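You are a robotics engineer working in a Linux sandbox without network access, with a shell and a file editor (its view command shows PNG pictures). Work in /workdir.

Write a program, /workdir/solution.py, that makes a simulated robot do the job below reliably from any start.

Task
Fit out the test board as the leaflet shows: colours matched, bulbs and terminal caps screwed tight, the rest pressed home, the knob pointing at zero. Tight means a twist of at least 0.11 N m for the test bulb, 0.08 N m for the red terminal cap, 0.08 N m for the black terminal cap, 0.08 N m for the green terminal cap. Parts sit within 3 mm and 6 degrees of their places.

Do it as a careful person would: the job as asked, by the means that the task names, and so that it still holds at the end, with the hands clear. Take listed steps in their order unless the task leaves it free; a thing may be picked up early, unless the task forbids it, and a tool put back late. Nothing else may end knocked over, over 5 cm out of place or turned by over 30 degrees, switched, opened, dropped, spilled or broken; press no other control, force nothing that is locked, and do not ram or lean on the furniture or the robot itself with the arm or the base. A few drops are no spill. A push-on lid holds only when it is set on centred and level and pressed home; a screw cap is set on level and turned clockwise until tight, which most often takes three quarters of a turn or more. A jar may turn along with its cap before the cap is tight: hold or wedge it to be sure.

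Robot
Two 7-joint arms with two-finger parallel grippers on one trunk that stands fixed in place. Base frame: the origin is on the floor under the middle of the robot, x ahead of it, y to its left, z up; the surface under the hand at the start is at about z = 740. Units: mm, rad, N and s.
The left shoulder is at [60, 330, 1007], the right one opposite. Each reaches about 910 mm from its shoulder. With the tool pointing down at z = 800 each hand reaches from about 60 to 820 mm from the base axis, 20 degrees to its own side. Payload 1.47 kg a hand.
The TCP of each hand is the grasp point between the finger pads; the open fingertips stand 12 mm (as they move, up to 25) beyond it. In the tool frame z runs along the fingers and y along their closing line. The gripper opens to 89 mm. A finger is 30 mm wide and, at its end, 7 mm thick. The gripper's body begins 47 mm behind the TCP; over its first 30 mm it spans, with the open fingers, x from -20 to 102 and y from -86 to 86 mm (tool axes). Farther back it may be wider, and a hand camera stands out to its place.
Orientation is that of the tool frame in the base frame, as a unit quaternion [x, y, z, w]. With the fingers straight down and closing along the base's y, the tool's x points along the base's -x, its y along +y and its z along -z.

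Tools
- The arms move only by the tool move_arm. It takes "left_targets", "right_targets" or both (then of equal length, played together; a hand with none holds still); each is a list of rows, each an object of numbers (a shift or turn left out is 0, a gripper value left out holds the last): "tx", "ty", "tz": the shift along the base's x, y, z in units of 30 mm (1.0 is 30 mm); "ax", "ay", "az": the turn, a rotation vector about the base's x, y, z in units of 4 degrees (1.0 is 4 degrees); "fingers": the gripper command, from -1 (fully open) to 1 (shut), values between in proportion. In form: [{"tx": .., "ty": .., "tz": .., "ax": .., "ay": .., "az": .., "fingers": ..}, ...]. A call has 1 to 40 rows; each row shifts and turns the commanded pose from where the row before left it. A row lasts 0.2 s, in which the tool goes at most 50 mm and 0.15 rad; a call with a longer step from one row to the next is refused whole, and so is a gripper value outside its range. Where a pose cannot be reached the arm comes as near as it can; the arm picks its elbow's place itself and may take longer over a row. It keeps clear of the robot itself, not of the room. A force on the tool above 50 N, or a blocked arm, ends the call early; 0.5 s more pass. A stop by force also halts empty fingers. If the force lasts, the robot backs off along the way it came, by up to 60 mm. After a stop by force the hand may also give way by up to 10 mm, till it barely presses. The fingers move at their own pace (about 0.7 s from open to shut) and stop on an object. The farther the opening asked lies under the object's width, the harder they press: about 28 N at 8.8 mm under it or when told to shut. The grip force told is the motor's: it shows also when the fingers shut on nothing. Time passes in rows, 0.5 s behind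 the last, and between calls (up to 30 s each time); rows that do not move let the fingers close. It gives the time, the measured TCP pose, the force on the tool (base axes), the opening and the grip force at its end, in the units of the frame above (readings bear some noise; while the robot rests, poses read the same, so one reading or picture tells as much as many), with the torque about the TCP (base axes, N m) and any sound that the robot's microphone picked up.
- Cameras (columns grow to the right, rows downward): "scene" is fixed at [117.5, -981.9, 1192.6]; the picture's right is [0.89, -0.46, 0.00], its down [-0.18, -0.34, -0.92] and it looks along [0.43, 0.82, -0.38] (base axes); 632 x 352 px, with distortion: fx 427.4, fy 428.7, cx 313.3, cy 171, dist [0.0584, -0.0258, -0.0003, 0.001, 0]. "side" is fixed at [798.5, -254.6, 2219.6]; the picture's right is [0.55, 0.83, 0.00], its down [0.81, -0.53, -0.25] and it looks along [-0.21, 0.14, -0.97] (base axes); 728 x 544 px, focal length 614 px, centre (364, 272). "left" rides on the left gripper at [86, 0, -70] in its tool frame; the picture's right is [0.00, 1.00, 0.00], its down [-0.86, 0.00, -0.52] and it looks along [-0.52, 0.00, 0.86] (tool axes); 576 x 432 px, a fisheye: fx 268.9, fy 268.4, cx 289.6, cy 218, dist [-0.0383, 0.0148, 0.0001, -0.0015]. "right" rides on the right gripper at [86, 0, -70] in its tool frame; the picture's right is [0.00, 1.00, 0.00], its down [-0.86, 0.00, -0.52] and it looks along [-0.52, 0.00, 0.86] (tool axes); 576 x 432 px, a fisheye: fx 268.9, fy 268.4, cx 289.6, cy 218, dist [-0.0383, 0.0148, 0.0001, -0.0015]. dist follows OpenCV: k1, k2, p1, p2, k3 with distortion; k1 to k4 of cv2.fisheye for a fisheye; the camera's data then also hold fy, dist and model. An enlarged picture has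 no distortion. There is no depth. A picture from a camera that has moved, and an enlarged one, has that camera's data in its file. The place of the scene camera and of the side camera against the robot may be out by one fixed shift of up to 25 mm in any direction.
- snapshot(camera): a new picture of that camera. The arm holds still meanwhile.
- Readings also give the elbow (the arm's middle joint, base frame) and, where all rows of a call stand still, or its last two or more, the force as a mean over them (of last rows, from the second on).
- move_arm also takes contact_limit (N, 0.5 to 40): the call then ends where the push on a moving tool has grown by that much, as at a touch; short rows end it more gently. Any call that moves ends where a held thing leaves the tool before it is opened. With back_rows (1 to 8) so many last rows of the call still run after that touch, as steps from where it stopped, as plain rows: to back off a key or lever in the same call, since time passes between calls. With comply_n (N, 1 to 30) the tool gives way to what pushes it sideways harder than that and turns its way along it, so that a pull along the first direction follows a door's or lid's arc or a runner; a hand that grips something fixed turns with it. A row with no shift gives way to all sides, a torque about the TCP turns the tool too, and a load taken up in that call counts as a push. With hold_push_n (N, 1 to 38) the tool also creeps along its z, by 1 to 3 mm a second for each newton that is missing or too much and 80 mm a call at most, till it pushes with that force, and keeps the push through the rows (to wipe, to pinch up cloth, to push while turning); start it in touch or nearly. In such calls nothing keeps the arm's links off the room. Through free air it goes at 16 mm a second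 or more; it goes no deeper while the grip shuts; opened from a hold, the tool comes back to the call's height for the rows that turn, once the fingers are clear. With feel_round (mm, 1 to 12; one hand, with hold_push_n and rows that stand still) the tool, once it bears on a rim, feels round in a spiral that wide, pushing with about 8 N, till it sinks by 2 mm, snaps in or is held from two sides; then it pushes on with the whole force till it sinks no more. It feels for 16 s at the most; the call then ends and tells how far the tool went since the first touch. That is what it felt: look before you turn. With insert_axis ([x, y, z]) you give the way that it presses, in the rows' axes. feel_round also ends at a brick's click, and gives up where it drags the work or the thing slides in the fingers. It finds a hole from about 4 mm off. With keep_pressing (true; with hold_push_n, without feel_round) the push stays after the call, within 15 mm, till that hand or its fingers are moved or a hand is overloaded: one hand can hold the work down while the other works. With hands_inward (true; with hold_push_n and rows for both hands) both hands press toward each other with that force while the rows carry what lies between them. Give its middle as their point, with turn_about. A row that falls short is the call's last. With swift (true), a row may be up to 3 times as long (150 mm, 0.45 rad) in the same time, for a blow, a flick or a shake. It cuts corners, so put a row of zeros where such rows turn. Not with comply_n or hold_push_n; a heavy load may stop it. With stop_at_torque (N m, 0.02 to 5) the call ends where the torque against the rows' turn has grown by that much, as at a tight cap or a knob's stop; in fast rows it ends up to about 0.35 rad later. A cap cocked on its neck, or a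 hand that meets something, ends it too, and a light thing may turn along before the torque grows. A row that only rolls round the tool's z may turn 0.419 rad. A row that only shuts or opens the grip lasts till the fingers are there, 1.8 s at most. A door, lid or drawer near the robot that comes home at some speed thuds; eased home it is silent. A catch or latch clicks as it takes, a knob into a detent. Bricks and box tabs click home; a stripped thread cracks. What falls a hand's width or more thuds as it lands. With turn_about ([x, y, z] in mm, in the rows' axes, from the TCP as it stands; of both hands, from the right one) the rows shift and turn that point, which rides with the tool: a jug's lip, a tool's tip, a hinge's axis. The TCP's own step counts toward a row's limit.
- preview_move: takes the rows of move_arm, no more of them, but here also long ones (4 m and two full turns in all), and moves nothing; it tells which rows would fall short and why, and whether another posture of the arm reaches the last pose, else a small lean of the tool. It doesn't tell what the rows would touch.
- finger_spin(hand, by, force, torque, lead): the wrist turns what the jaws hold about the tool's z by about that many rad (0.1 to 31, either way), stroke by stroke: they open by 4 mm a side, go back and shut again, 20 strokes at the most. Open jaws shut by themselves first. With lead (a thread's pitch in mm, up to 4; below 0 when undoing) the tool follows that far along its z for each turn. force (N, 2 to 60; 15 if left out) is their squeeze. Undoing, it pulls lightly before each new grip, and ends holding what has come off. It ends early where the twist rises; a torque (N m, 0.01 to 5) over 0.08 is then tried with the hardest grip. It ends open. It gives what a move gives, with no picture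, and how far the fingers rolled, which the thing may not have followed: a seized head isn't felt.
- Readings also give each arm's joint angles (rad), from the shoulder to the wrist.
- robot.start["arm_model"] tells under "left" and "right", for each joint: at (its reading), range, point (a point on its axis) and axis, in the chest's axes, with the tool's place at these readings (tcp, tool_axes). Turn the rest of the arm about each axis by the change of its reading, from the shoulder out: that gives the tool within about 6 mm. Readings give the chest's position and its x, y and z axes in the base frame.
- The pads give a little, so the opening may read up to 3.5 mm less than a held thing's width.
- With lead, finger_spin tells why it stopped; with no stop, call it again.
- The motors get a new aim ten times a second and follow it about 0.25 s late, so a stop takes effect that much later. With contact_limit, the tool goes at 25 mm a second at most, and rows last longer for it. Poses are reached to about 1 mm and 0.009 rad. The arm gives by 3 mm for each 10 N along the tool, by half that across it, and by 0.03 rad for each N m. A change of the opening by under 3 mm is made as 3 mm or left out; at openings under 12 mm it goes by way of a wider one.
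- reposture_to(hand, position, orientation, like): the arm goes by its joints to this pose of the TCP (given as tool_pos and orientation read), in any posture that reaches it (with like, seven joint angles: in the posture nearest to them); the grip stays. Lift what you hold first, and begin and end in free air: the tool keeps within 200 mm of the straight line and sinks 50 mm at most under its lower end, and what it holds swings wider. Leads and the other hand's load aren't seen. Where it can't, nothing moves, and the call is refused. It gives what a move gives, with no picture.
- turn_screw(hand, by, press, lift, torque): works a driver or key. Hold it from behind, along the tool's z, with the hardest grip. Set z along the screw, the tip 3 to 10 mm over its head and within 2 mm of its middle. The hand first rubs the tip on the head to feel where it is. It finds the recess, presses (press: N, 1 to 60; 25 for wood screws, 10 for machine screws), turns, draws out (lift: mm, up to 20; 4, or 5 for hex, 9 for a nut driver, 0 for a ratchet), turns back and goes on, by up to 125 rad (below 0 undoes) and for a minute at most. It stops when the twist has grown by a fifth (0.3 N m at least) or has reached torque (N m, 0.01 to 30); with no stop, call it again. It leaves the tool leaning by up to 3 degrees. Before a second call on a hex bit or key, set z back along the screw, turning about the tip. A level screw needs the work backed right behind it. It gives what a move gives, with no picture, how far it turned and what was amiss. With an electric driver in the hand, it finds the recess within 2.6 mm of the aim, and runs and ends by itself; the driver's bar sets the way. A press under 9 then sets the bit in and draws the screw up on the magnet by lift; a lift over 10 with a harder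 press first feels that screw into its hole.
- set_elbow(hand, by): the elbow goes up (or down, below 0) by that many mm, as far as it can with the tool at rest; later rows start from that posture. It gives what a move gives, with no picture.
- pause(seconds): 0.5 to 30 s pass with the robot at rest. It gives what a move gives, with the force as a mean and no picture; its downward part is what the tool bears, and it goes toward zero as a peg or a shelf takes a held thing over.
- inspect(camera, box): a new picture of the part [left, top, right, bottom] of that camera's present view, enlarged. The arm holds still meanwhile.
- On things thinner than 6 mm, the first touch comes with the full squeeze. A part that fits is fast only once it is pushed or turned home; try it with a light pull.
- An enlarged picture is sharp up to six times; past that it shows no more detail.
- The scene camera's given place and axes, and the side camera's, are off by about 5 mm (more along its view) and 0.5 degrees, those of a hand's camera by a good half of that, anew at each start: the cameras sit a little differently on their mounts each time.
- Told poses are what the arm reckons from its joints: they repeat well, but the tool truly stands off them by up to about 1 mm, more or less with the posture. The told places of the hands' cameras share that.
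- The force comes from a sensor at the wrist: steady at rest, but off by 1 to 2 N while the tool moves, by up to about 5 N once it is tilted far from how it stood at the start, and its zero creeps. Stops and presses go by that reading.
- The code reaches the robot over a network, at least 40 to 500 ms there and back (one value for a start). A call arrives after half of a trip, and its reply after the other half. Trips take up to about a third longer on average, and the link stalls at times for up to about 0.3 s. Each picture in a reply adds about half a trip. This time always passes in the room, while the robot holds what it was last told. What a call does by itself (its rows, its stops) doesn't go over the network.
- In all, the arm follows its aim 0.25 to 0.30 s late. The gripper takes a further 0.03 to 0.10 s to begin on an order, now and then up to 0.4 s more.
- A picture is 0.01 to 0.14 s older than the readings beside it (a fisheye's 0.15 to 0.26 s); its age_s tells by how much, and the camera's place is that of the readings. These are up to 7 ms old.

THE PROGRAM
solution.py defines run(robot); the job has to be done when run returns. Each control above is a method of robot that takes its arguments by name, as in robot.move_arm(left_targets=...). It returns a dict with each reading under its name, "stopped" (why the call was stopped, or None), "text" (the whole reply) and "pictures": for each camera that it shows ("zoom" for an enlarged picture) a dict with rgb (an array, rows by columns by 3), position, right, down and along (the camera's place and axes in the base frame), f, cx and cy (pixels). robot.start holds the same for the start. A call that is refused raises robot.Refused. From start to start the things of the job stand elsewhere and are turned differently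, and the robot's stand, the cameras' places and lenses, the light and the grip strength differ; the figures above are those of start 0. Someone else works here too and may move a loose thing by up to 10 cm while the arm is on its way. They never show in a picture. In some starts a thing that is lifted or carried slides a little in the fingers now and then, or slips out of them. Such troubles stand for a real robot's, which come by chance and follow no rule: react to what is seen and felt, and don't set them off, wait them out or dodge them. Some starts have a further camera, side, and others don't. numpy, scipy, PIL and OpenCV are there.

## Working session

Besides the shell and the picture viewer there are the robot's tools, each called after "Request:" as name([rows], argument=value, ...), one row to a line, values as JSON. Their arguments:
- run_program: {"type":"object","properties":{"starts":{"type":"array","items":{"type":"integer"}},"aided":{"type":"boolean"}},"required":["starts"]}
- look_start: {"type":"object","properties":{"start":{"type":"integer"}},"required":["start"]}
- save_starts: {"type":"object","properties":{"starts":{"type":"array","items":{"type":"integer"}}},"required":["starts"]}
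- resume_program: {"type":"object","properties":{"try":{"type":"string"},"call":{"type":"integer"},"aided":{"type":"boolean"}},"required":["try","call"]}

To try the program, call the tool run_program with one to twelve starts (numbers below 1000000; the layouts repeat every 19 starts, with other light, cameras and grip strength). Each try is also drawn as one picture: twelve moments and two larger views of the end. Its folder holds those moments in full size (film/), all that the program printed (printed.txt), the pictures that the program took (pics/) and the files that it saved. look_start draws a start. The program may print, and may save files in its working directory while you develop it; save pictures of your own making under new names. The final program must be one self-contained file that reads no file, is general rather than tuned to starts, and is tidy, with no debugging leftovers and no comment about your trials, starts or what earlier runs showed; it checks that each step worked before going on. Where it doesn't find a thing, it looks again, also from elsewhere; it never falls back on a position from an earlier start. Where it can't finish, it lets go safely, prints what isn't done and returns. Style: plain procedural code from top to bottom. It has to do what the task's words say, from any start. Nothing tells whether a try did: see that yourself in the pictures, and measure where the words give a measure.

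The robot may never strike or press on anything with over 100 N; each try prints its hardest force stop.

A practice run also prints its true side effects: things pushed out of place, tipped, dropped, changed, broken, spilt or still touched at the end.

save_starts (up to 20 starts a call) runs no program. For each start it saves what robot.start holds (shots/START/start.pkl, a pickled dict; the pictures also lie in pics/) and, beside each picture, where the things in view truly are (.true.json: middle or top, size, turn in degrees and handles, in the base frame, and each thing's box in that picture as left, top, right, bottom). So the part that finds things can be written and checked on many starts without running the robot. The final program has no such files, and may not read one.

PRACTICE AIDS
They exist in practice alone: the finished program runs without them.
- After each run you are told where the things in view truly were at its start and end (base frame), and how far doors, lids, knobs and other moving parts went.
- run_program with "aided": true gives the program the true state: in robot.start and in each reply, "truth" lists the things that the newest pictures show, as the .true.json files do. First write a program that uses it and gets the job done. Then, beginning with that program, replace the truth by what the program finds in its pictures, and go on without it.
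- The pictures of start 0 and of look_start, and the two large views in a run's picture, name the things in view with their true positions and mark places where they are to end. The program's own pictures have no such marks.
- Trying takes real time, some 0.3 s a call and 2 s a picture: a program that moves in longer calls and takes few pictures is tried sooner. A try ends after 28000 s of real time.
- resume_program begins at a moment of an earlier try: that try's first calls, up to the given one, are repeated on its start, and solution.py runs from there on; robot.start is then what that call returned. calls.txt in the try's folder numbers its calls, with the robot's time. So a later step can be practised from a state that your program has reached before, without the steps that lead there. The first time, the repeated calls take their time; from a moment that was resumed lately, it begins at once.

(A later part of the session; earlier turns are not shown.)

```bash
cd /workdir; cat dev/src/f_fit.py dev/src/g_find.py
```

```text
# ---------------------------------------------------------------- fitting a part's edges to pictures

PROFILE_STEP = 0.2
ROLLS = np.arange(-90, 90, 2)


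def hidden(points, camera, body):
    """Which points a convex solid hides from a camera, all in the solid's frame."""
    height = points @ body.planes[:, :3].T + body.planes[:, 3] + 0.05
    rate = (camera - points) @ body.planes[:, :3].T + 1e-9
    crossing = -height / rate
    return np.where(rate < 0, crossing, 0).max(1) < np.where(rate > 0, crossing, 1).min(1)


def visible_edges(kind, place, view):
    """The numbers of the edge samples that a view shows, and which of those lie on a solid's outline."""
    edges, camera = kind.edges, eye(view)[:3, 3]
    local = apply(inverse(place), camera)
    facing = np.einsum("nfk,nk->nf", edges.faces, local - edges.points) > 0
    rim = facing[:, 0] != facing[:, 1]
    crease = facing.all(1) & ((edges.faces[:, 0] * edges.faces[:, 1]).sum(1) < 0.75)
    points = apply(place, edges.points)
    chosen = np.flatnonzero((rim | crease) & (points[:, 2] > world.fixtures[cells(points)] - 2))
    for number, body in enumerate(kind.solids):
        chosen = chosen[(edges.solid[chosen] == number) | ~hidden(edges.points[chosen], local, body)]
    for hand_pose, width in view.hands.values():
        if np.linalg.norm(hand_pose[:3, 3] - place[:3, 3]) < 200:
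            for body in finger_solids(width):
                points = apply(inverse(hand_pose) @ place, edges.points[chosen])
                chosen = chosen[~hidden(points, apply(inverse(hand_pose), camera), body)]
    pixels = project(view, apply(place, edges.points[chosen]))
    chosen = chosen[((pixels > 4) & (pixels < np.array(view.rgb.shape[1::-1]) - 5)).all(1)]
    return chosen, rim[chosen]


def edge_profiles(kind, place, view, axes, reach):
    """For each visible edge sample: how it moves across its edge for small moves about the axes,
    how much the picture looks like that edge at each distance across, and its weight."""
    chosen, rim = visible_edges(kind, place, view)
    count = int(reach / PROFILE_STEP)
    if len(chosen) < 5:
        return np.zeros((0, 6)), np.zeros((0, 2 * count + 1)), np.zeros(0)
    edges = kind.edges
    points = apply(place, edges.points[chosen])
    pixels = project(view, points)
    scale = view.f / apply(inverse(eye(view)), points)[:, 2:]
    along = project(view, apply(place, edges.points[chosen] + edges.along[chosen])) - pixels
    weight = edges.length[chosen] * np.minimum(np.linalg.norm(along / scale, axis=1), 1)
    along = unit(along)
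    across = along[:, ::-1] * [1, -1]
    outward = project(view, apply(place, edges.points[chosen] + edges.faces[chosen].sum(1))) - pixels
    across *= np.where((across * outward).sum(1, keepdims=True) < 0, -1, 1)
    moves = [project(view, apply(axes @ small_move(change) @ inverse(axes), points)) - pixels for change in np.eye(6)]
    slopes = np.einsum("jnk,nk->nj", moves, across / scale)

    blur = max(0.2 * float(np.median(scale)), 0.8)
    smooth = cv2.GaussianBlur(np.float32(view.rgb), (0, 0), blur)
    line = pixels[:, None] + PROFILE_STEP * np.arange(-count, count + 1)[:, None] * (scale * across)[:, None]

    def tone_at(offset):
        where = np.float32(line + offset[:, None])
        return tones(view, cv2.remap(smooth, where, None, cv2.INTER_LINEAR, borderMode=cv2.BORDER_REPLICATE))

    sharp, skew = (np.linalg.norm((tone_at(blur * way) - tone_at(-blur * way)) * [1.5, 1.5, 1], axis=-1)
                   for way in (across, along))
    crest = sharp / (cv2.dilate(sharp, np.ones((1, 7))) + 1e-6)
    score = crest ** 2 * sharp ** 2 / (sharp ** 2 + 2 * skew ** 2 + 0.07 ** 2)
    tone = tone_at(0 * across)
    step_out = np.r_[np.ones(7), 0, -np.ones(7)][None] / 14
    for number, body in enumerate(kind.solids):
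        own = rim & (edges.solid[chosen] == number)
        if own.any():
            score[own] += cv2.filter2D(np.float64(likeness(tone[own], body.colour)), -1, step_out)
        if body.colour != kind.colour:
            weight[own] *= 1.5
    return slopes, score, weight


def refine(kind, place, sights, axes, spread):
    """The pose near this one whose edges fit the pictures best, and how well they fit.

    Each sight is a view and the pose, in that view, of the frame in which place and axes are given.
    The spread tells how far the pose may be off along and about the axes, in mm and degrees.
    """
    random = np.random.default_rng(0)
    spread, total, fit, most = np.array(spread, float), np.zeros(6), 0.0, 0.0
    for share in (1, 0.5, 0.2):
        reach = min(2.5 * share * (spread[:3].max() + spread[3:].max() / 3), 12) + 2
        slopes, score, weight = (np.concatenate(a) for a in zip(*(
            edge_profiles(kind, base @ place, view, base @ axes, reach) for view, base in sights)))
        if weight.sum() < 15:
            return place, 0.0
        most = max(most, weight.sum())  # a pose gains nothing by hiding its edges
        weight, rows = weight / most, np.arange(len(weight))
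        mean, scatter = np.zeros(6), np.diag(spread * share)
        for softness in (0.6, 0.5, 0.4, 0.3, 0.3, 0.2, 0.2, 0.15):
            soft = cv2.GaussianBlur(score, (21, 1), softness * (0.5 + share) / PROFILE_STEP)
            trials = mean + random.standard_normal((900 if softness == 0.6 else 250, 6)) @ scatter.T
            columns = np.clip((trials @ slopes.T / PROFILE_STEP + soft.shape[1] / 2).astype(int), 0, soft.shape[1] - 1)
            fits_of_trials = soft[rows, columns] @ weight
            best = np.argsort(0.008 * (((total + trials) / spread) ** 2).sum(1) - fits_of_trials)[:25]
            scatter = np.linalg.cholesky(1.3 * np.cov(trials[best].T) + np.diag((0.01 * spread) ** 2))
            mean, fit = trials[best[:12]].mean(0), fits_of_trials[best[:12]].mean()
        place, total = axes @ small_move(mean) @ inverse(axes) @ place, total + mean
    return place, float(fit)


def pin_scores(kind, place, view):
    """For each of the ROLLS of a capacitor: how much a view shows thin things just where its pins would be."""
    foot = apply(place, -4 * Z)
    zoom = 4 * apply(inverse(eye(view)), foot)[2] / view.f
    corner = project(view, foot) * zoom - 64
    crop = cv2.warpAffine(view.rgb, np.column_stack([zoom * np.eye(2), -corner]), (128, 128), borderMode=cv2.BORDER_REPLICATE)
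    crop = cv2.GaussianBlur(crop, (0, 0), 0.8)
    odd = np.linalg.norm(tones(view, crop) - tones(view, cv2.medianBlur(crop, 35)), axis=-1)
    odd = np.float32(odd / (odd + 0.12))
    behind, scores = apply(inverse(place), eye(view)[:3, 3])[2] > 0, []
    for roll in ROLLS:
        body, *two_pins = (project(view, apply(place @ turn(Z, roll), s.points)) * zoom - corner - 4 for s in kind.solids)
        mask = paint(paint(np.zeros((120, 120), np.float32), two_pins[0], 1), two_pins[1], 1)
        if behind:
            paint(mask, body, 0)
        pattern = mask - cv2.GaussianBlur(mask, (0, 0), 6)
        scores.append((cv2.matchTemplate(odd, pattern, cv2.TM_CCORR).max() - 0.04 * mask.sum()) / 16)
    return np.array(scores)


def find_pins(kind, place, views, doubt=np.inf):
    """A capacitor's pose rolled, and turned end for end if need be, so that its pins are where the views show them.

    The doubt tells by about how many degrees its roll may be off.
    """
    ends = [place, end_for_end(kind, place)]
    scores = np.array([sum(pin_scores(kind, end, view) for view in views) for end in ends])
    end, roll = np.unravel_index((scores + [[1], [0]] - (ROLLS / doubt) ** 2).argmax(), scores.shape)
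    log("    pins", scores.max(1), ROLLS[scores[0].argmax()], ROLLS[roll])  #DBG
    return ends[end] @ turn(Z, ROLLS[roll])


def end_for_end(kind, place):
    return place @ shift(kind.top * Z) @ turn(X, 180)


def bore_score(kind, place, view):
    """How much darker than its rim a view shows the middle of a part's foot, less a half of what a bore gives."""
    if unit(apply(inverse(place), eye(view)[:3, 3]))[2] > -0.3:
        return 0.0
    rings = lathe([(r, 0) for r in (np.array([0.3, 0.55, 0.8, 1.25, 1.3]) * (6 if kind.family == "lens" else 3.2))])
    pixels = np.float32(project(view, apply(place, rings))).reshape(5, -1, 2)
    brightness = tones(view, cv2.remap(view.rgb, pixels, None, cv2.INTER_LINEAR, borderMode=cv2.BORDER_REPLICATE))[..., 2]
    log("      bore", kind.name, view.number, float(unit(apply(inverse(place), eye(view)[:3, 3]))[2]), float(np.median(brightness[3:]) - np.percentile(brightness[:3], 30)))  #DBG
    return np.median(brightness[3:]) - np.percentile(brightness[:3], 30) - 0.15


def find_bore(kind, place, views):
    """A small part's pose, turned end for end if the views show its bore at the other end."""
    return max((place, end_for_end(kind, place)), key=lambda end: sum(bore_score(kind, end, view) for view in views))


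def aim_pointer(place, view):
    """The knob's pose turned about its axis so that its x follows the thin white line on its top."""
    x, y = np.mgrid[-20:20.1:0.2, -20:20.1:0.2]
    top = np.stack([x, y, np.full(x.shape, KNOB.top)], -1)
    grey = cv2.remap(np.float32(view.rgb.mean(2)), np.float32(project(view, apply(place, top))), None, cv2.INTER_LINEAR)
    thin = cv2.morphologyEx(grey, cv2.MORPH_TOPHAT, np.ones((25, 25))) * (np.hypot(x, y) < 14.5)
    labels = cv2.connectedComponents(np.uint8(thin >= np.percentile(thin[np.hypot(x, y) < 10], 98) / 2))[1]
    line = top[labels == np.bincount(labels[np.hypot(x, y) < 10])[1:].argmax() + 1]
    along = np.linalg.eigh(np.cov(line.T))[1][:, -1]
    return place @ frame(along * np.sign(along @ line.mean(0)), Z)


# ---------------------------------------------------------------- finding the loose parts

PATCH_STEP = 1.25


def cast_onto(view, points, level):
    """Where points appear on a level plane as seen from a view's camera."""
    camera = eye(view)[:3, 3]
    rays = points - camera
    return camera[:2] + rays[:, :2] * (camera[2] - level) / np.maximum(-rays[:, 2:], 15)


def shows(view, point, radius):
    """Whether a view takes in all that lies within a radius of a point."""
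    pixels = project(view, point + radius * np.array([X, Y, -X, -Y]))
    return bool(((pixels > 0) & (pixels < view.rgb.shape[1::-1])).all())


def evidence(view, spot, reach, known):
    """The colours round a spot, seen from above, and where they tell nothing: off the table and at known bodies."""
    half = int((reach + 95) / PATCH_STEP)
    corner, shape = spot[:2] - half * PATCH_STEP, (2 * half + 1,) * 2
    rgb = overhead(view, view.rgb, corner, shape, PATCH_STEP, spot[2])
    usable = paint(np.zeros(shape, np.uint8), (cast_onto(view, world.table_top, spot[2]) - corner)[:, ::-1] / PATCH_STEP, 1)
    fingers = [apply(place, body.points) for place, width in view.hands.values() for body in finger_solids(width)]
    for body in world.clutter + fingers + [apply(part.pose, part.kind.corners) for part in known]:
        paint(usable, (cast_onto(view, body, spot[2]) - corner)[:, ::-1] / PATCH_STEP, 0)
    usable = np.float32(cv2.erode(usable, np.ones((3, 3))) * np.isfinite(rgb[..., 0]))
    tone = tones(view, np.nan_to_num(rgb))
    return SimpleNamespace(view=view, corner=corner, level=spot[2], usable=usable,
                           colour=lru_cache(None)(lambda colour: np.float32(likeness(tone, colour) * usable)))


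def match(kind, place, patches_seen, reach):
    """Slides a part's silhouettes over the patches. Gives the best pose, its score in square mm of
    matching colour, that score's share of the area in view, and the share of the area that is in view."""
    count = int(reach / PATCH_STEP)
    score, layers = np.zeros((2 * count + 1,) * 2, np.float32), []
    for patch in patches_seen:
        outlines = [(cast_onto(patch.view, apply(place, body.points), patch.level) - patch.corner) / PATCH_STEP
                    for body in kind.solids]
        low = np.maximum(np.vstack(outlines).min(0).astype(int), count)
        high = np.minimum(np.vstack(outlines).max(0).astype(int) + 2, len(patch.usable) - count)
        if (high - low).min() < 2:
            continue
        masks = {body.colour: np.zeros(high - low, np.float32) for body in kind.solids}
        for body, points in zip(kind.solids, outlines):
            paint(masks[body.colour], (points - low)[:, ::-1], 1)
        window = np.s_[low[0] - count:high[0] + count, low[1] - count:high[1] + count]
        for colour, mask in masks.items():
            colours = patch.colour(colour)[window]
            if colour != kind.colour:
                mask, colours = mask * (1 - masks[kind.colour]), np.maximum(colours, -0.3)
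            score += cv2.matchTemplate(colours, mask, cv2.TM_CCORR)
            layers.append((patch.usable[window], mask))
    i, j = np.unravel_index(score.argmax(), score.shape)
    in_view = sum((usable[i:i + len(mask), j:j + mask.shape[1]] * mask).sum() for usable, mask in layers)
    return SimpleNamespace(kind=kind, pose=shift(PATCH_STEP * np.array([i - count, j - count, 0])) @ place,
                           score=score.max() * PATCH_STEP ** 2 / len(patches_seen), share=score.max() / (in_view + 1),
                           in_view=in_view / (sum(mask.sum() for _, mask in layers) + 1))


def middle(part):
    return apply(part.pose, part.kind.middle)


def laid(kind, attitude, spot, level):
    """The pose of a part in this attitude, with its middle over a spot and its lowest point at a level."""
    lowest = apply(attitude, kind.corners)[:, 2].min()
    return shift([*(spot[:2] - apply(attitude, kind.middle)[:2]), level - lowest]) @ attitude


def resting_poses(kind, spot):
    """The ways in which a part may stand or lie at a spot."""
    at_rack = min([-cv2.pointPolygonTest(np.float32(rack[::2, :2]), spot[:2].tolist(), True) for rack in world.racks] + [99])
    levels = [0] * bool(at_rack > -25) + [RACK_HEIGHT] * bool(at_rack < 10)
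    ways = []
    if kind.family in ("knob", "lens", "cap"):
        ways += [(np.eye(4), level) for level in levels]
    else:
        rolls = (0, 90) if kind.family == "capacitor" else (0,)
        ways += [(turn(Z, yaw) @ turn(Y, kind.lying) @ turn(Z, roll), level)
                 for yaw, roll, level in product(range(0, 360, 15), rolls, levels)]
        if at_rack < (45 if kind.family == "capacitor" else 15):
            yaws = (0,) if kind.family in ("bulb", "capacitor") else range(0, 180, 15)
            ways += [(turn(Z, yaw), 4.5 if kind is BULB else RACK_HEIGHT + kind.bottom) for yaw in yaws]
    return [laid(kind, attitude, spot, world.table + level) for attitude, level in ways]


def level_axes(part):
    """Axes through a part's middle: z up, x along the part if it lies."""
    return frame(part.pose[:3, 2] if abs(part.pose[2, 2]) < 0.9 else part.pose[:3, 0], Z, middle(part))


def settle(part, views, spread=(2, 2, 0.3, 0.5, 0.5, 6)):
    """A part's pose fitted to the views, and how well it fits."""
    kind, sights, axes = part.kind, [(view, np.eye(4)) for view in views], level_axes(part)
    place, fit = refine(kind, part.pose, sights, axes, spread)
    if kind.family == "capacitor":
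        return refine(kind, find_pins(kind, place, views), sights, axes, (0.5, 0.5, 0.2, 0.5, 0.5, 1))
    return place, fit


def check_leaning(part, views):
    """Takes a part as leaning on something if that fits the views clearly better."""
    if len(views) > 1 and not part.kind.small:
        place, fit = settle(part, views, (3, 3, 4, 8, 10, 4))
        tilt = np.degrees(np.linalg.norm(place[:3, 2] - part.pose[:3, 2] if part.kind.round else twist(part.pose, place)))
        log("    leaning", part.kind.name, part.fit, fit, float(tilt), place[:3, 3] - part.pose[:3, 3])  #DBG
        if fit > part.fit + (0.08 if tilt > 3 else 0.25):
            part.pose, part.fit = place, fit


def views_of(views, spot, radius, most=3):
    """The views that show a spot most nearly from above."""
    showing = [view for view in views if shows(view, spot, radius)] or [view for view in views if shows(view, spot, 0)]
    return sorted(showing, key=lambda view: -unit(eye(view)[:3, 3] - spot)[2])[:most]


def matches(kinds, views, spot, reach, known):
    """Kinds and poses whose silhouettes match the colours round a spot, those that explain most first."""
    patches_seen, found = [evidence(view, spot, reach, known) for view in views_of(views, spot, 30)], []
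    for kind in kinds if patches_seen else ():
        rough = sorted((match(kind, place, patches_seen, reach) for place in resting_poses(kind, spot)), key=lambda f: -f.score)
        found += [match(kind, f.pose, patches_seen, 5) for f in rough[:16]]
    return sorted((f for f in found if f.share > 0.35 and f.in_view > 0.35 and f.score > 90
                   and all(np.linalg.norm(middle(f) - middle(part)) > 15 for part in known)), key=lambda f: -f.score)


def explanations(kinds, views, spot, reach, known):
    """What the largest thing round a spot may be, as kinds with poses, the likeliest first."""
    found = matches(kinds, views, spot, reach, known)
    if found:
        found = matches(kinds, views, np.r_[middle(found[0])[:2], spot[2]], found[0].kind.radius, known)
    distinct = []
    for f in found:
        if (f.score > 0.65 * found[0].score and np.linalg.norm((middle(f) - middle(found[0]))[:2]) < found[0].kind.radius
                and not any(f.kind is g.kind and f.pose[:3, 2] @ g.pose[:3, 2] > 0.85 for g in distinct)):
            distinct.append(f)
    for f in distinct[:5]:
        f.pose, f.fit = settle(f, views_of(views, middle(f), f.kind.radius))
        f.merit = f.fit * np.sqrt(f.score / found[0].score)
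        log("    maybe", f.kind.name, middle(f), "axis", f.pose[:3, 2], "score", float(f.score), float(f.share), float(f.in_view), "fit", f.fit, "merit", float(f.merit))  #DBG
    return sorted(distinct[:5], key=lambda f: -f.merit)


def spots_of(views, colour):
    """Where the views show a colour on the open table: spots, each with how far the colour reaches round it."""
    open_table = footprint(world.table_top) & (world.fixtures < world.table + RACK_HEIGHT + 1)
    images = [likeness(tones(view, view.rgb), colour) for view in views]
    mask = np.any([mosaic(views, images, world.table + level) > 0.2 for level in (10, 30, 55)], axis=0)
    for patch in patches(opened(~opened(~mask, 3) & open_table, 4), 90):
        tiles = np.maximum(np.ceil(np.ptp(patch, axis=0) / 80), 1)
        tile_of = np.minimum((patch - patch.min(0)) // (np.ptp(patch, axis=0) / tiles + 0.01), tiles - 1) @ [100, 1]
        for points in (patch[tile_of == tile] for tile in np.unique(tile_of)):
            yield np.r_[(points.min(0) + points.max(0)) / 2, world.table + 12], np.ptp(points, axis=0).max() / 2 + 4


def detect(views, kinds, known):
    """The parts of these kinds, each kind as often as it is listed, that the views show besides the known ones."""
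    things, chosen = [], []
    for colour in sorted({kind.colour for kind in kinds}):
        alike = [kind for kind in KINDS if kind.colour == colour and any(kind is k for k in kinds)]
        for spot, reach in spots_of(views, colour):
            for _ in range(3):
                thing = explanations(alike, views, spot, reach, known + [thing[0] for thing in things])
                for part in thing[:1]:
                    check_leaning(part, views_of(views, middle(part), part.kind.radius))
                if not thing or thing[0].fit < 0.45:
                    break
                things.append(thing)
    worth, best = np.zeros((len(things), len(kinds))), {}
    for (row, thing), (column, kind) in product(enumerate(things), enumerate(kinds)):
        best[row, column] = next((part for part in thing if part.kind is kind and part.fit > 0.45), None)
        if best[row, column] is not None:
            worth[row, column] = best[row, column].merit * np.sqrt(max(part.share for part in thing))
    for part in filter(None, (best[pair] for pair in zip(*linear_sum_assignment(-worth)))):
        if part.kind is KNOB:
            part.pose = aim_pointer(part.pose, views_of(views, middle(part), KNOB.radius)[0])
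        chosen.append(SimpleNamespace(kind=part.kind, pose=part.pose, fit=part.fit, grip={}, done=False, setbacks=0))
        log("  found", part.kind.name, middle(part), "axis", part.pose[:3, 2], "share", float(part.share), "fit", part.fit)  #DBG
    return chosen
```

```bash
cd /workdir; cat dev/src/h_plan.py
```

```text
# ---------------------------------------------------------------- choosing grasps and places
# A grasp's use is "axial" (from the top, ready to set the part in), "side" (by the shank, camera toward the
# pins, ready to pass it on) or "carry" (anyhow, only to lay it elsewhere). A grip is a part's pose in the tool frame.

STANDOFF = 65.0
SURE_DEPTH = 2.5  # a grasp must still hold if the fingers stop this much too early
SIDEWAYS = frame(-Z, -X)
FROM_ABOVE = frame(X, -Z)
LENGTHWISE = frame(Y, -X)
FINGER_ROOM = ((18, 4, 0), (12, 2, 3), (14, 0, 6), (7, 2, 9), (5, 0, 16))  # spare opening, margin, cost


def gripped(kind, tips):
    """The grip and the opening when the middle of the fingertips has this pose in the part's frame."""
    x, y, z = apply(inverse(tips), kind.points).T
    y = y[(np.abs(x) < 15) & (z < 0) & (z > -40)]
    y = y if len(y) > 2 else np.zeros(1)
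    return inverse(tips @ shift([0, (y.max() + y.min()) / 2, -tip(np.ptp(y))])), np.ptp(y)


def facing(kind, place, direction):
    """The roll about a part's axis, as far as its shape is the same, that turns its x toward a direction."""
    x, y, _ = direction @ place[:3, :3]
    degrees = np.degrees(np.arctan2(y, x))
    return turn(Z, degrees if kind.round else 180 * round(degrees / 180))


def squared(part):
    """A part's pose with x up if it lies, and ahead if it stands."""
    return part.pose @ facing(part.kind, part.pose, Z if abs(part.pose[2, 2]) < 0.9 else X)


def attitudes(kind, use):
    """Orientations of the tool in a part's frame, each with a cost."""
    rolls = [turn(Z, roll) for roll in range(0, 360, 12 if kind.round else 180 if use == "side" else 90)]
    if use == "axial":
        return [(0, roll @ FROM_ABOVE) for roll in rolls]
    if use == "side":
        return [(6 + abs(pitch) / 2, roll @ SIDEWAYS @ turn(Y, pitch)) for roll in rolls for pitch in (0, -10, 10)]
    leans = {"fuse": (0, -12, 12), "lens": ()}.get(kind.family, (0,))
    return ([(0, roll @ SIDEWAYS @ turn(Y, pitch)) for roll in rolls for pitch in range(0, 360, 12)]
            + [((20 if kind is BULB else 8) + abs(lean) / 2, turn(Z, roll) @ LENGTHWISE @ turn(Z, flip) @ turn(X, lean))
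               for roll, flip, lean in product(range(0, 360, 12), (0, 180), leans)])


def footholds(kind, use, attitude):
    """Poses of the fingertips in a part's frame, each with a cost, the cheapest first."""
    if use == "axial":
        return [(rise, shift((kind.hold + rise) * Z) @ attitude) for rise in (0, 2.5, 5)]
    heights = [kind.shank - 15] if use == "side" else kind.waists
    centred = use == "side" or kind is LINK and abs(attitude[2, 1]) > 0.9  # a pad must bear on both pins or on none
    spots = product(enumerate(heights), (0,) if centred else (0, -7, 7, -11.5, 11.5), (9, 6.5, 4.4, 3))
    return sorted(((2 * k + abs(across) / 3 + 12 / depth, shift(height * Z) @ attitude @ shift([across, 0, depth]))
                   for (k, height), across, depth in spots), key=lambda foothold: foothold[0])


def finger_room(place, width):
    """The cost and the opening with which the fingers can come to a pose and shut there, or None."""
    shut = apply(place, pad_points(round(width))) - 1.2 * Z
    if free(shut, 0):
        for spare, margin, cost in FINGER_ROOM:
            if free(shut, margin) and free(apply(place, hand_points(round(width + spare))) - 1.2 * Z, margin):
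                return cost, min(width + spare, OPEN)
    return None


def effort(hand, place, back=STANDOFF):
    """How hard it is for an arm to work at a pose, and to come from above or behind it; None if it cannot."""
    q = posture(hand, place)
    if q is None or not fits(hand, place, q, PALM_POINTS, 4):
        return None
    for stop in (place, shift(back * Z) @ place, place @ shift(-back * Z)):
        there = posture(hand, stop, q)
        if (there is None or strain(there) > 2.1 or np.abs(there[:, None] - JOINT_RANGE).min() < 0.08
                or gap_between_arms(limb(hand, stop, there, PALM_POINTS), RESTING_LIMB[OTHER[hand]]) < 50):
            return None
    return 4 * strain(q) + 2 * max(1.3 - q[3], 0) + 20 * max(q[3] - 2.5, 0) + 0.2 * abs(q[6])


def grasps(hand, part, use):
    """Yields the grasps of one use with which a hand can take a part, the more upright ones first."""
    own, options = squared(part), []
    for cost, attitude in attitudes(part.kind, use):
        _, closing, along = (own @ attitude)[2, :3]
        tilt, skew = np.degrees(np.arccos(np.clip(-along, -1, 1))), np.degrees(np.arcsin(min(abs(closing), 1)))
        if tilt < 62 and skew < 36:
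            options.append((cost + tilt / 4 + skew / 3, attitude))
    for cost, attitude in sorted(options, key=lambda option: option[0]):
        if posture(hand, pose((own @ attitude)[:3, :3], middle(part)) @ shift(-25 * Z)) is None:
            continue
        best = None
        for extra, tips in footholds(part.kind, use, attitude):
            if (best is None or cost + extra < best.cost) and apply(own @ tips, [15 * X, -15 * X])[:, 2].min() > world.table + 1.2:
                grip, width = gripped(part.kind, tips)
                tried = any(close(own @ inverse(grip), failed, 5, 8) for failed in world.failed_grasps)
                room = None if tried or width < 8 else finger_room(own @ inverse(grip), width)
                if (room is not None and (best is None or cost + extra + room[0] < best.cost)
                        and gripped(part.kind, tips @ shift(-SURE_DEPTH * Z))[1] > width - 1.5):
                    best = SimpleNamespace(part=part, hand=hand, use=use, tool=inverse(grip), width=width,
                                           gap=room[1], cost=cost + extra + room[0])
        if best is not None:
            work = effort(hand, own @ best.tool)
            if work is not None:
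                best.cost += work
                yield best


def grip_of(grasp):
    return inverse(squared(grasp.part) @ grasp.tool) @ grasp.part.pose


def next_seat(kind):
    return world.board @ next(seat for step_kind, seat in world.steps + STEPS if step_kind is kind)


def seating(kind, hand, grip, width):
    """The cost and the part's pose for the easiest way to bring a part so gripped to its seat, or None."""
    options = []
    for roll in range(0, 360, {"knob": 360, "bulb": 30, "lens": 30, "cap": 30}.get(kind.family, 180)):
        seat = next_seat(kind) @ turn(Z, roll)
        place = seat @ inverse(grip)
        room, work = finger_room(place, width), effort(hand, place, 48)
        if room is not None and work is not None:
            options.append((room[0] + work, seat))
    return min(options, key=lambda option: option[0], default=None)


def setting_hands(kind):
    """The hands that can set a part in once it has been passed to them, with the cost."""
    grip, width = gripped(kind, shift(max(kind.shank + 2.5, kind.hold) * Z) @ FROM_ABOVE)
    ways = {hand: seating(kind, hand, grip, width) for hand in HANDS}
    return {hand: way[0] for hand, way in ways.items() if way is not None}


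def direct_grasp(part, setters):
    """The best grasp that brings a part to its seat without laying it down again, or None."""
    options = []
    for hand, cost in setters.items():
        options += [(cost + grasp.cost, grasp) for grasp in islice(grasps(OTHER[hand], part, "side"), 3)]
        for grasp in islice(grasps(hand, part, "axial"), 30):
            way = seating(part.kind, hand, grip_of(grasp), grasp.width)
            if way is not None:
                options.append((way[0] + grasp.cost, grasp))
    return min(options, key=lambda option: option[0], default=(0, None))[1]


def clearings(kind, near):
    """Bare spots on the table, the roomy ones that both arms reach first."""
    bare = (world.heights[0] < world.table + 0.5) & footprint(world.table_top)
    room = CELL * cv2.distanceTransform(np.uint8(bare), cv2.DIST_L2, 5)[::7, ::7].ravel()
    spots = MAP_CORNER + CELL * np.indices(MAP_SHAPE)[:, ::7, ::7].reshape(2, -1).T
    reach = np.max([np.linalg.norm(spots - SHOULDER[hand][:2], axis=1) for hand in HANDS], axis=0)
    edge = spots[:, 0] - world.table_top[:, 0].min()
    cost = (np.maximum(kind.radius + 25 - room, 0) + np.maximum(reach - 620, 0) / 4 + np.maximum(65 - edge, 0) / 2
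            + np.linalg.norm(spots - near[:2], axis=1) / 100)
    for doubtful in world.to_look_at:
        room[np.linalg.norm(spots - doubtful[:2], axis=1) < 70] = 0
    chosen = []
    for k in np.argsort(cost + 1000 * (room < 0.6 * kind.radius + 12))[:600]:
        if all(np.linalg.norm(spots[k] - spot) > 25 for spot in chosen):
            chosen.append(spots[k])
    return chosen[:40]


def better_place(kind, hand, grip, width, near):
    """A pose on the bare table where a hand can lay a part so gripped and from where it can go to its seat."""
    setters, best = setting_hands(kind), None
    toward_wrist = facing(kind, grip, -Z)
    ways = [turn(Y, kind.lying) @ turn(Z, 180) @ inverse(toward_wrist)] + [np.eye(4)] * bool(kind.small)
    for count, spot in enumerate(clearings(kind, near)):
        if best is not None and best[0] < 12 + 2 * count:
            break
        for attitude, yaw in product(ways, range(0, 360, 30)):
            rest_pose = laid(kind, turn(Z, yaw) @ attitude, spot, world.table)
            place = rest_pose @ inverse(grip)
            if place[2, 2] > -0.4 or not free(apply(rest_pose, kind.points[::3]) + 0.5 * Z, 8):
                continue
            room = finger_room(shift(0.5 * Z) @ place, width)
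            work = None if room is None else effort(hand, place)
            onward = None if work is None else direct_grasp(SimpleNamespace(kind=kind, pose=rest_pose), setters)
            if onward is not None and (best is None or count + room[0] + work + onward.cost < best[0]):
                best = count + room[0] + work + onward.cost, rest_pose
    return None if best is None else best[1]


def any_place(kind, hand, grip, near):
    """A pose on the bare table where a hand that points straight down can leave a part so gripped."""
    for spot in clearings(kind, near):
        own = laid(kind, frame([*(spot - SHOULDER[hand][:2]), 0], -Z) @ grip, spot, world.table)
        if effort(hand, own @ inverse(grip)) is not None:
            return own
    raise Setback("there is no place to lay the " + kind.name)


def carrying_grasp(part):
    """The best grasp with which a part can be moved to a better place, or None."""
    options = [grasp for hand in HANDS for grasp in islice(grasps(hand, part, "carry"), 12)]
    for grasp in sorted(options, key=lambda grasp: grasp.cost)[:8]:
        if better_place(part.kind, grasp.hand, grip_of(grasp), grasp.width, middle(part)) is not None:
            return grasp
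    return None


def loose_parts(kind=None):
    return [part for part in world.parts if part.pose is not None and not part.done and (kind is None or part.kind is kind)]


def best_grasp(part, setters):
    """The best grasp of a part: one that leads straight to its seat, unless moving it first is much easier."""
    direct = direct_grasp(part, setters)
    carrying = carrying_grasp(part) if direct is None or direct.cost > 20 else None
    if carrying is not None:
        carrying.cost += 18
    return min(filter(None, (direct, carrying)), key=lambda grasp: grasp.cost, default=None)


def dragging(part, setters):
    """How the shut fingertips, pressed on a part's top, can drag it to where it can be gripped; or None."""
    points = apply(part.pose, part.kind.points)
    crest = points[points[:, 2] > points[:, 2].max() - 1].mean(0)
    core, on_table = 0.8 * points + 0.2 * middle(part), footprint(world.table_top)
    ways = [distance * heading(bearing) for distance in (25, 50, 75, 100) for bearing in range(0, 360, 20)]
    rolls = part.kind.round and not part.kind.small
    for way in sorted(ways, key=lambda way: np.linalg.norm(way) + rolls * np.linalg.norm(np.cross(way, part.pose[:3, 2]))):
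        if (all(free(core + share * way, 0) for share in (0.25, 0.5, 0.75)) and free(points + way + Z, 0)
                and on_table[cells(points + way + 25 * unit(way))].all()
                and best_grasp(SimpleNamespace(kind=part.kind, pose=shift(way) @ part.pose), setters)):
            for tilt, hand, yaw in product((0, 15, -15, 30, -30, 45, -45), HANDS, range(0, 360, 30)):
                place = frame(heading(yaw), -Z, crest) @ turn(Y, tilt) @ shift([15 * np.sign(tilt), 0, -tip(0)])
                if all(finger_room(stop, 0) and effort(hand, stop) is not None for stop in (place, shift(way) @ place)):
                    return SimpleNamespace(part=part, hand=hand, use="drag", place=place, way=way)
    return None


def on_its_seat(part):
    return np.linalg.norm((part.pose - next_seat(part.kind))[:2, 3]) < 6


def choose_grasp(kind):
    """The grasp with which to go on: of a part of this kind if at all possible, else of one that is in its way.

    Failing that, or after several missed grips, a way to drag the part free.
    """
    wanted, options = list(filter(on_its_seat, loose_parts(kind))) or loose_parts(kind), []
    redraw(wanted)
    setters = setting_hands(kind)
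    for part in wanted:
        redraw([part])
        missed = sum(np.linalg.norm(failed[:3, 3] - middle(part)) < 60 for failed in world.failed_grasps)
        options.append(best_grasp(part, setters) if missed < 3 else None)
    if any(options):
        return min(filter(None, options), key=lambda grasp: grasp.cost)
    for part, neighbour in product(wanted, loose_parts()):
        if neighbour is not part and np.linalg.norm(middle(part) - middle(neighbour)) < 90:
            redraw([part, neighbour])
            if best_grasp(part, setters):
                redraw([neighbour])
                grasp = carrying_grasp(neighbour)
                if grasp is not None:
                    return grasp
    world.failed_grasps.clear()
    for part in wanted:
        redraw([part])
        grasp = dragging(part, setters)
        if grasp is not None:
            return grasp
    return None
```

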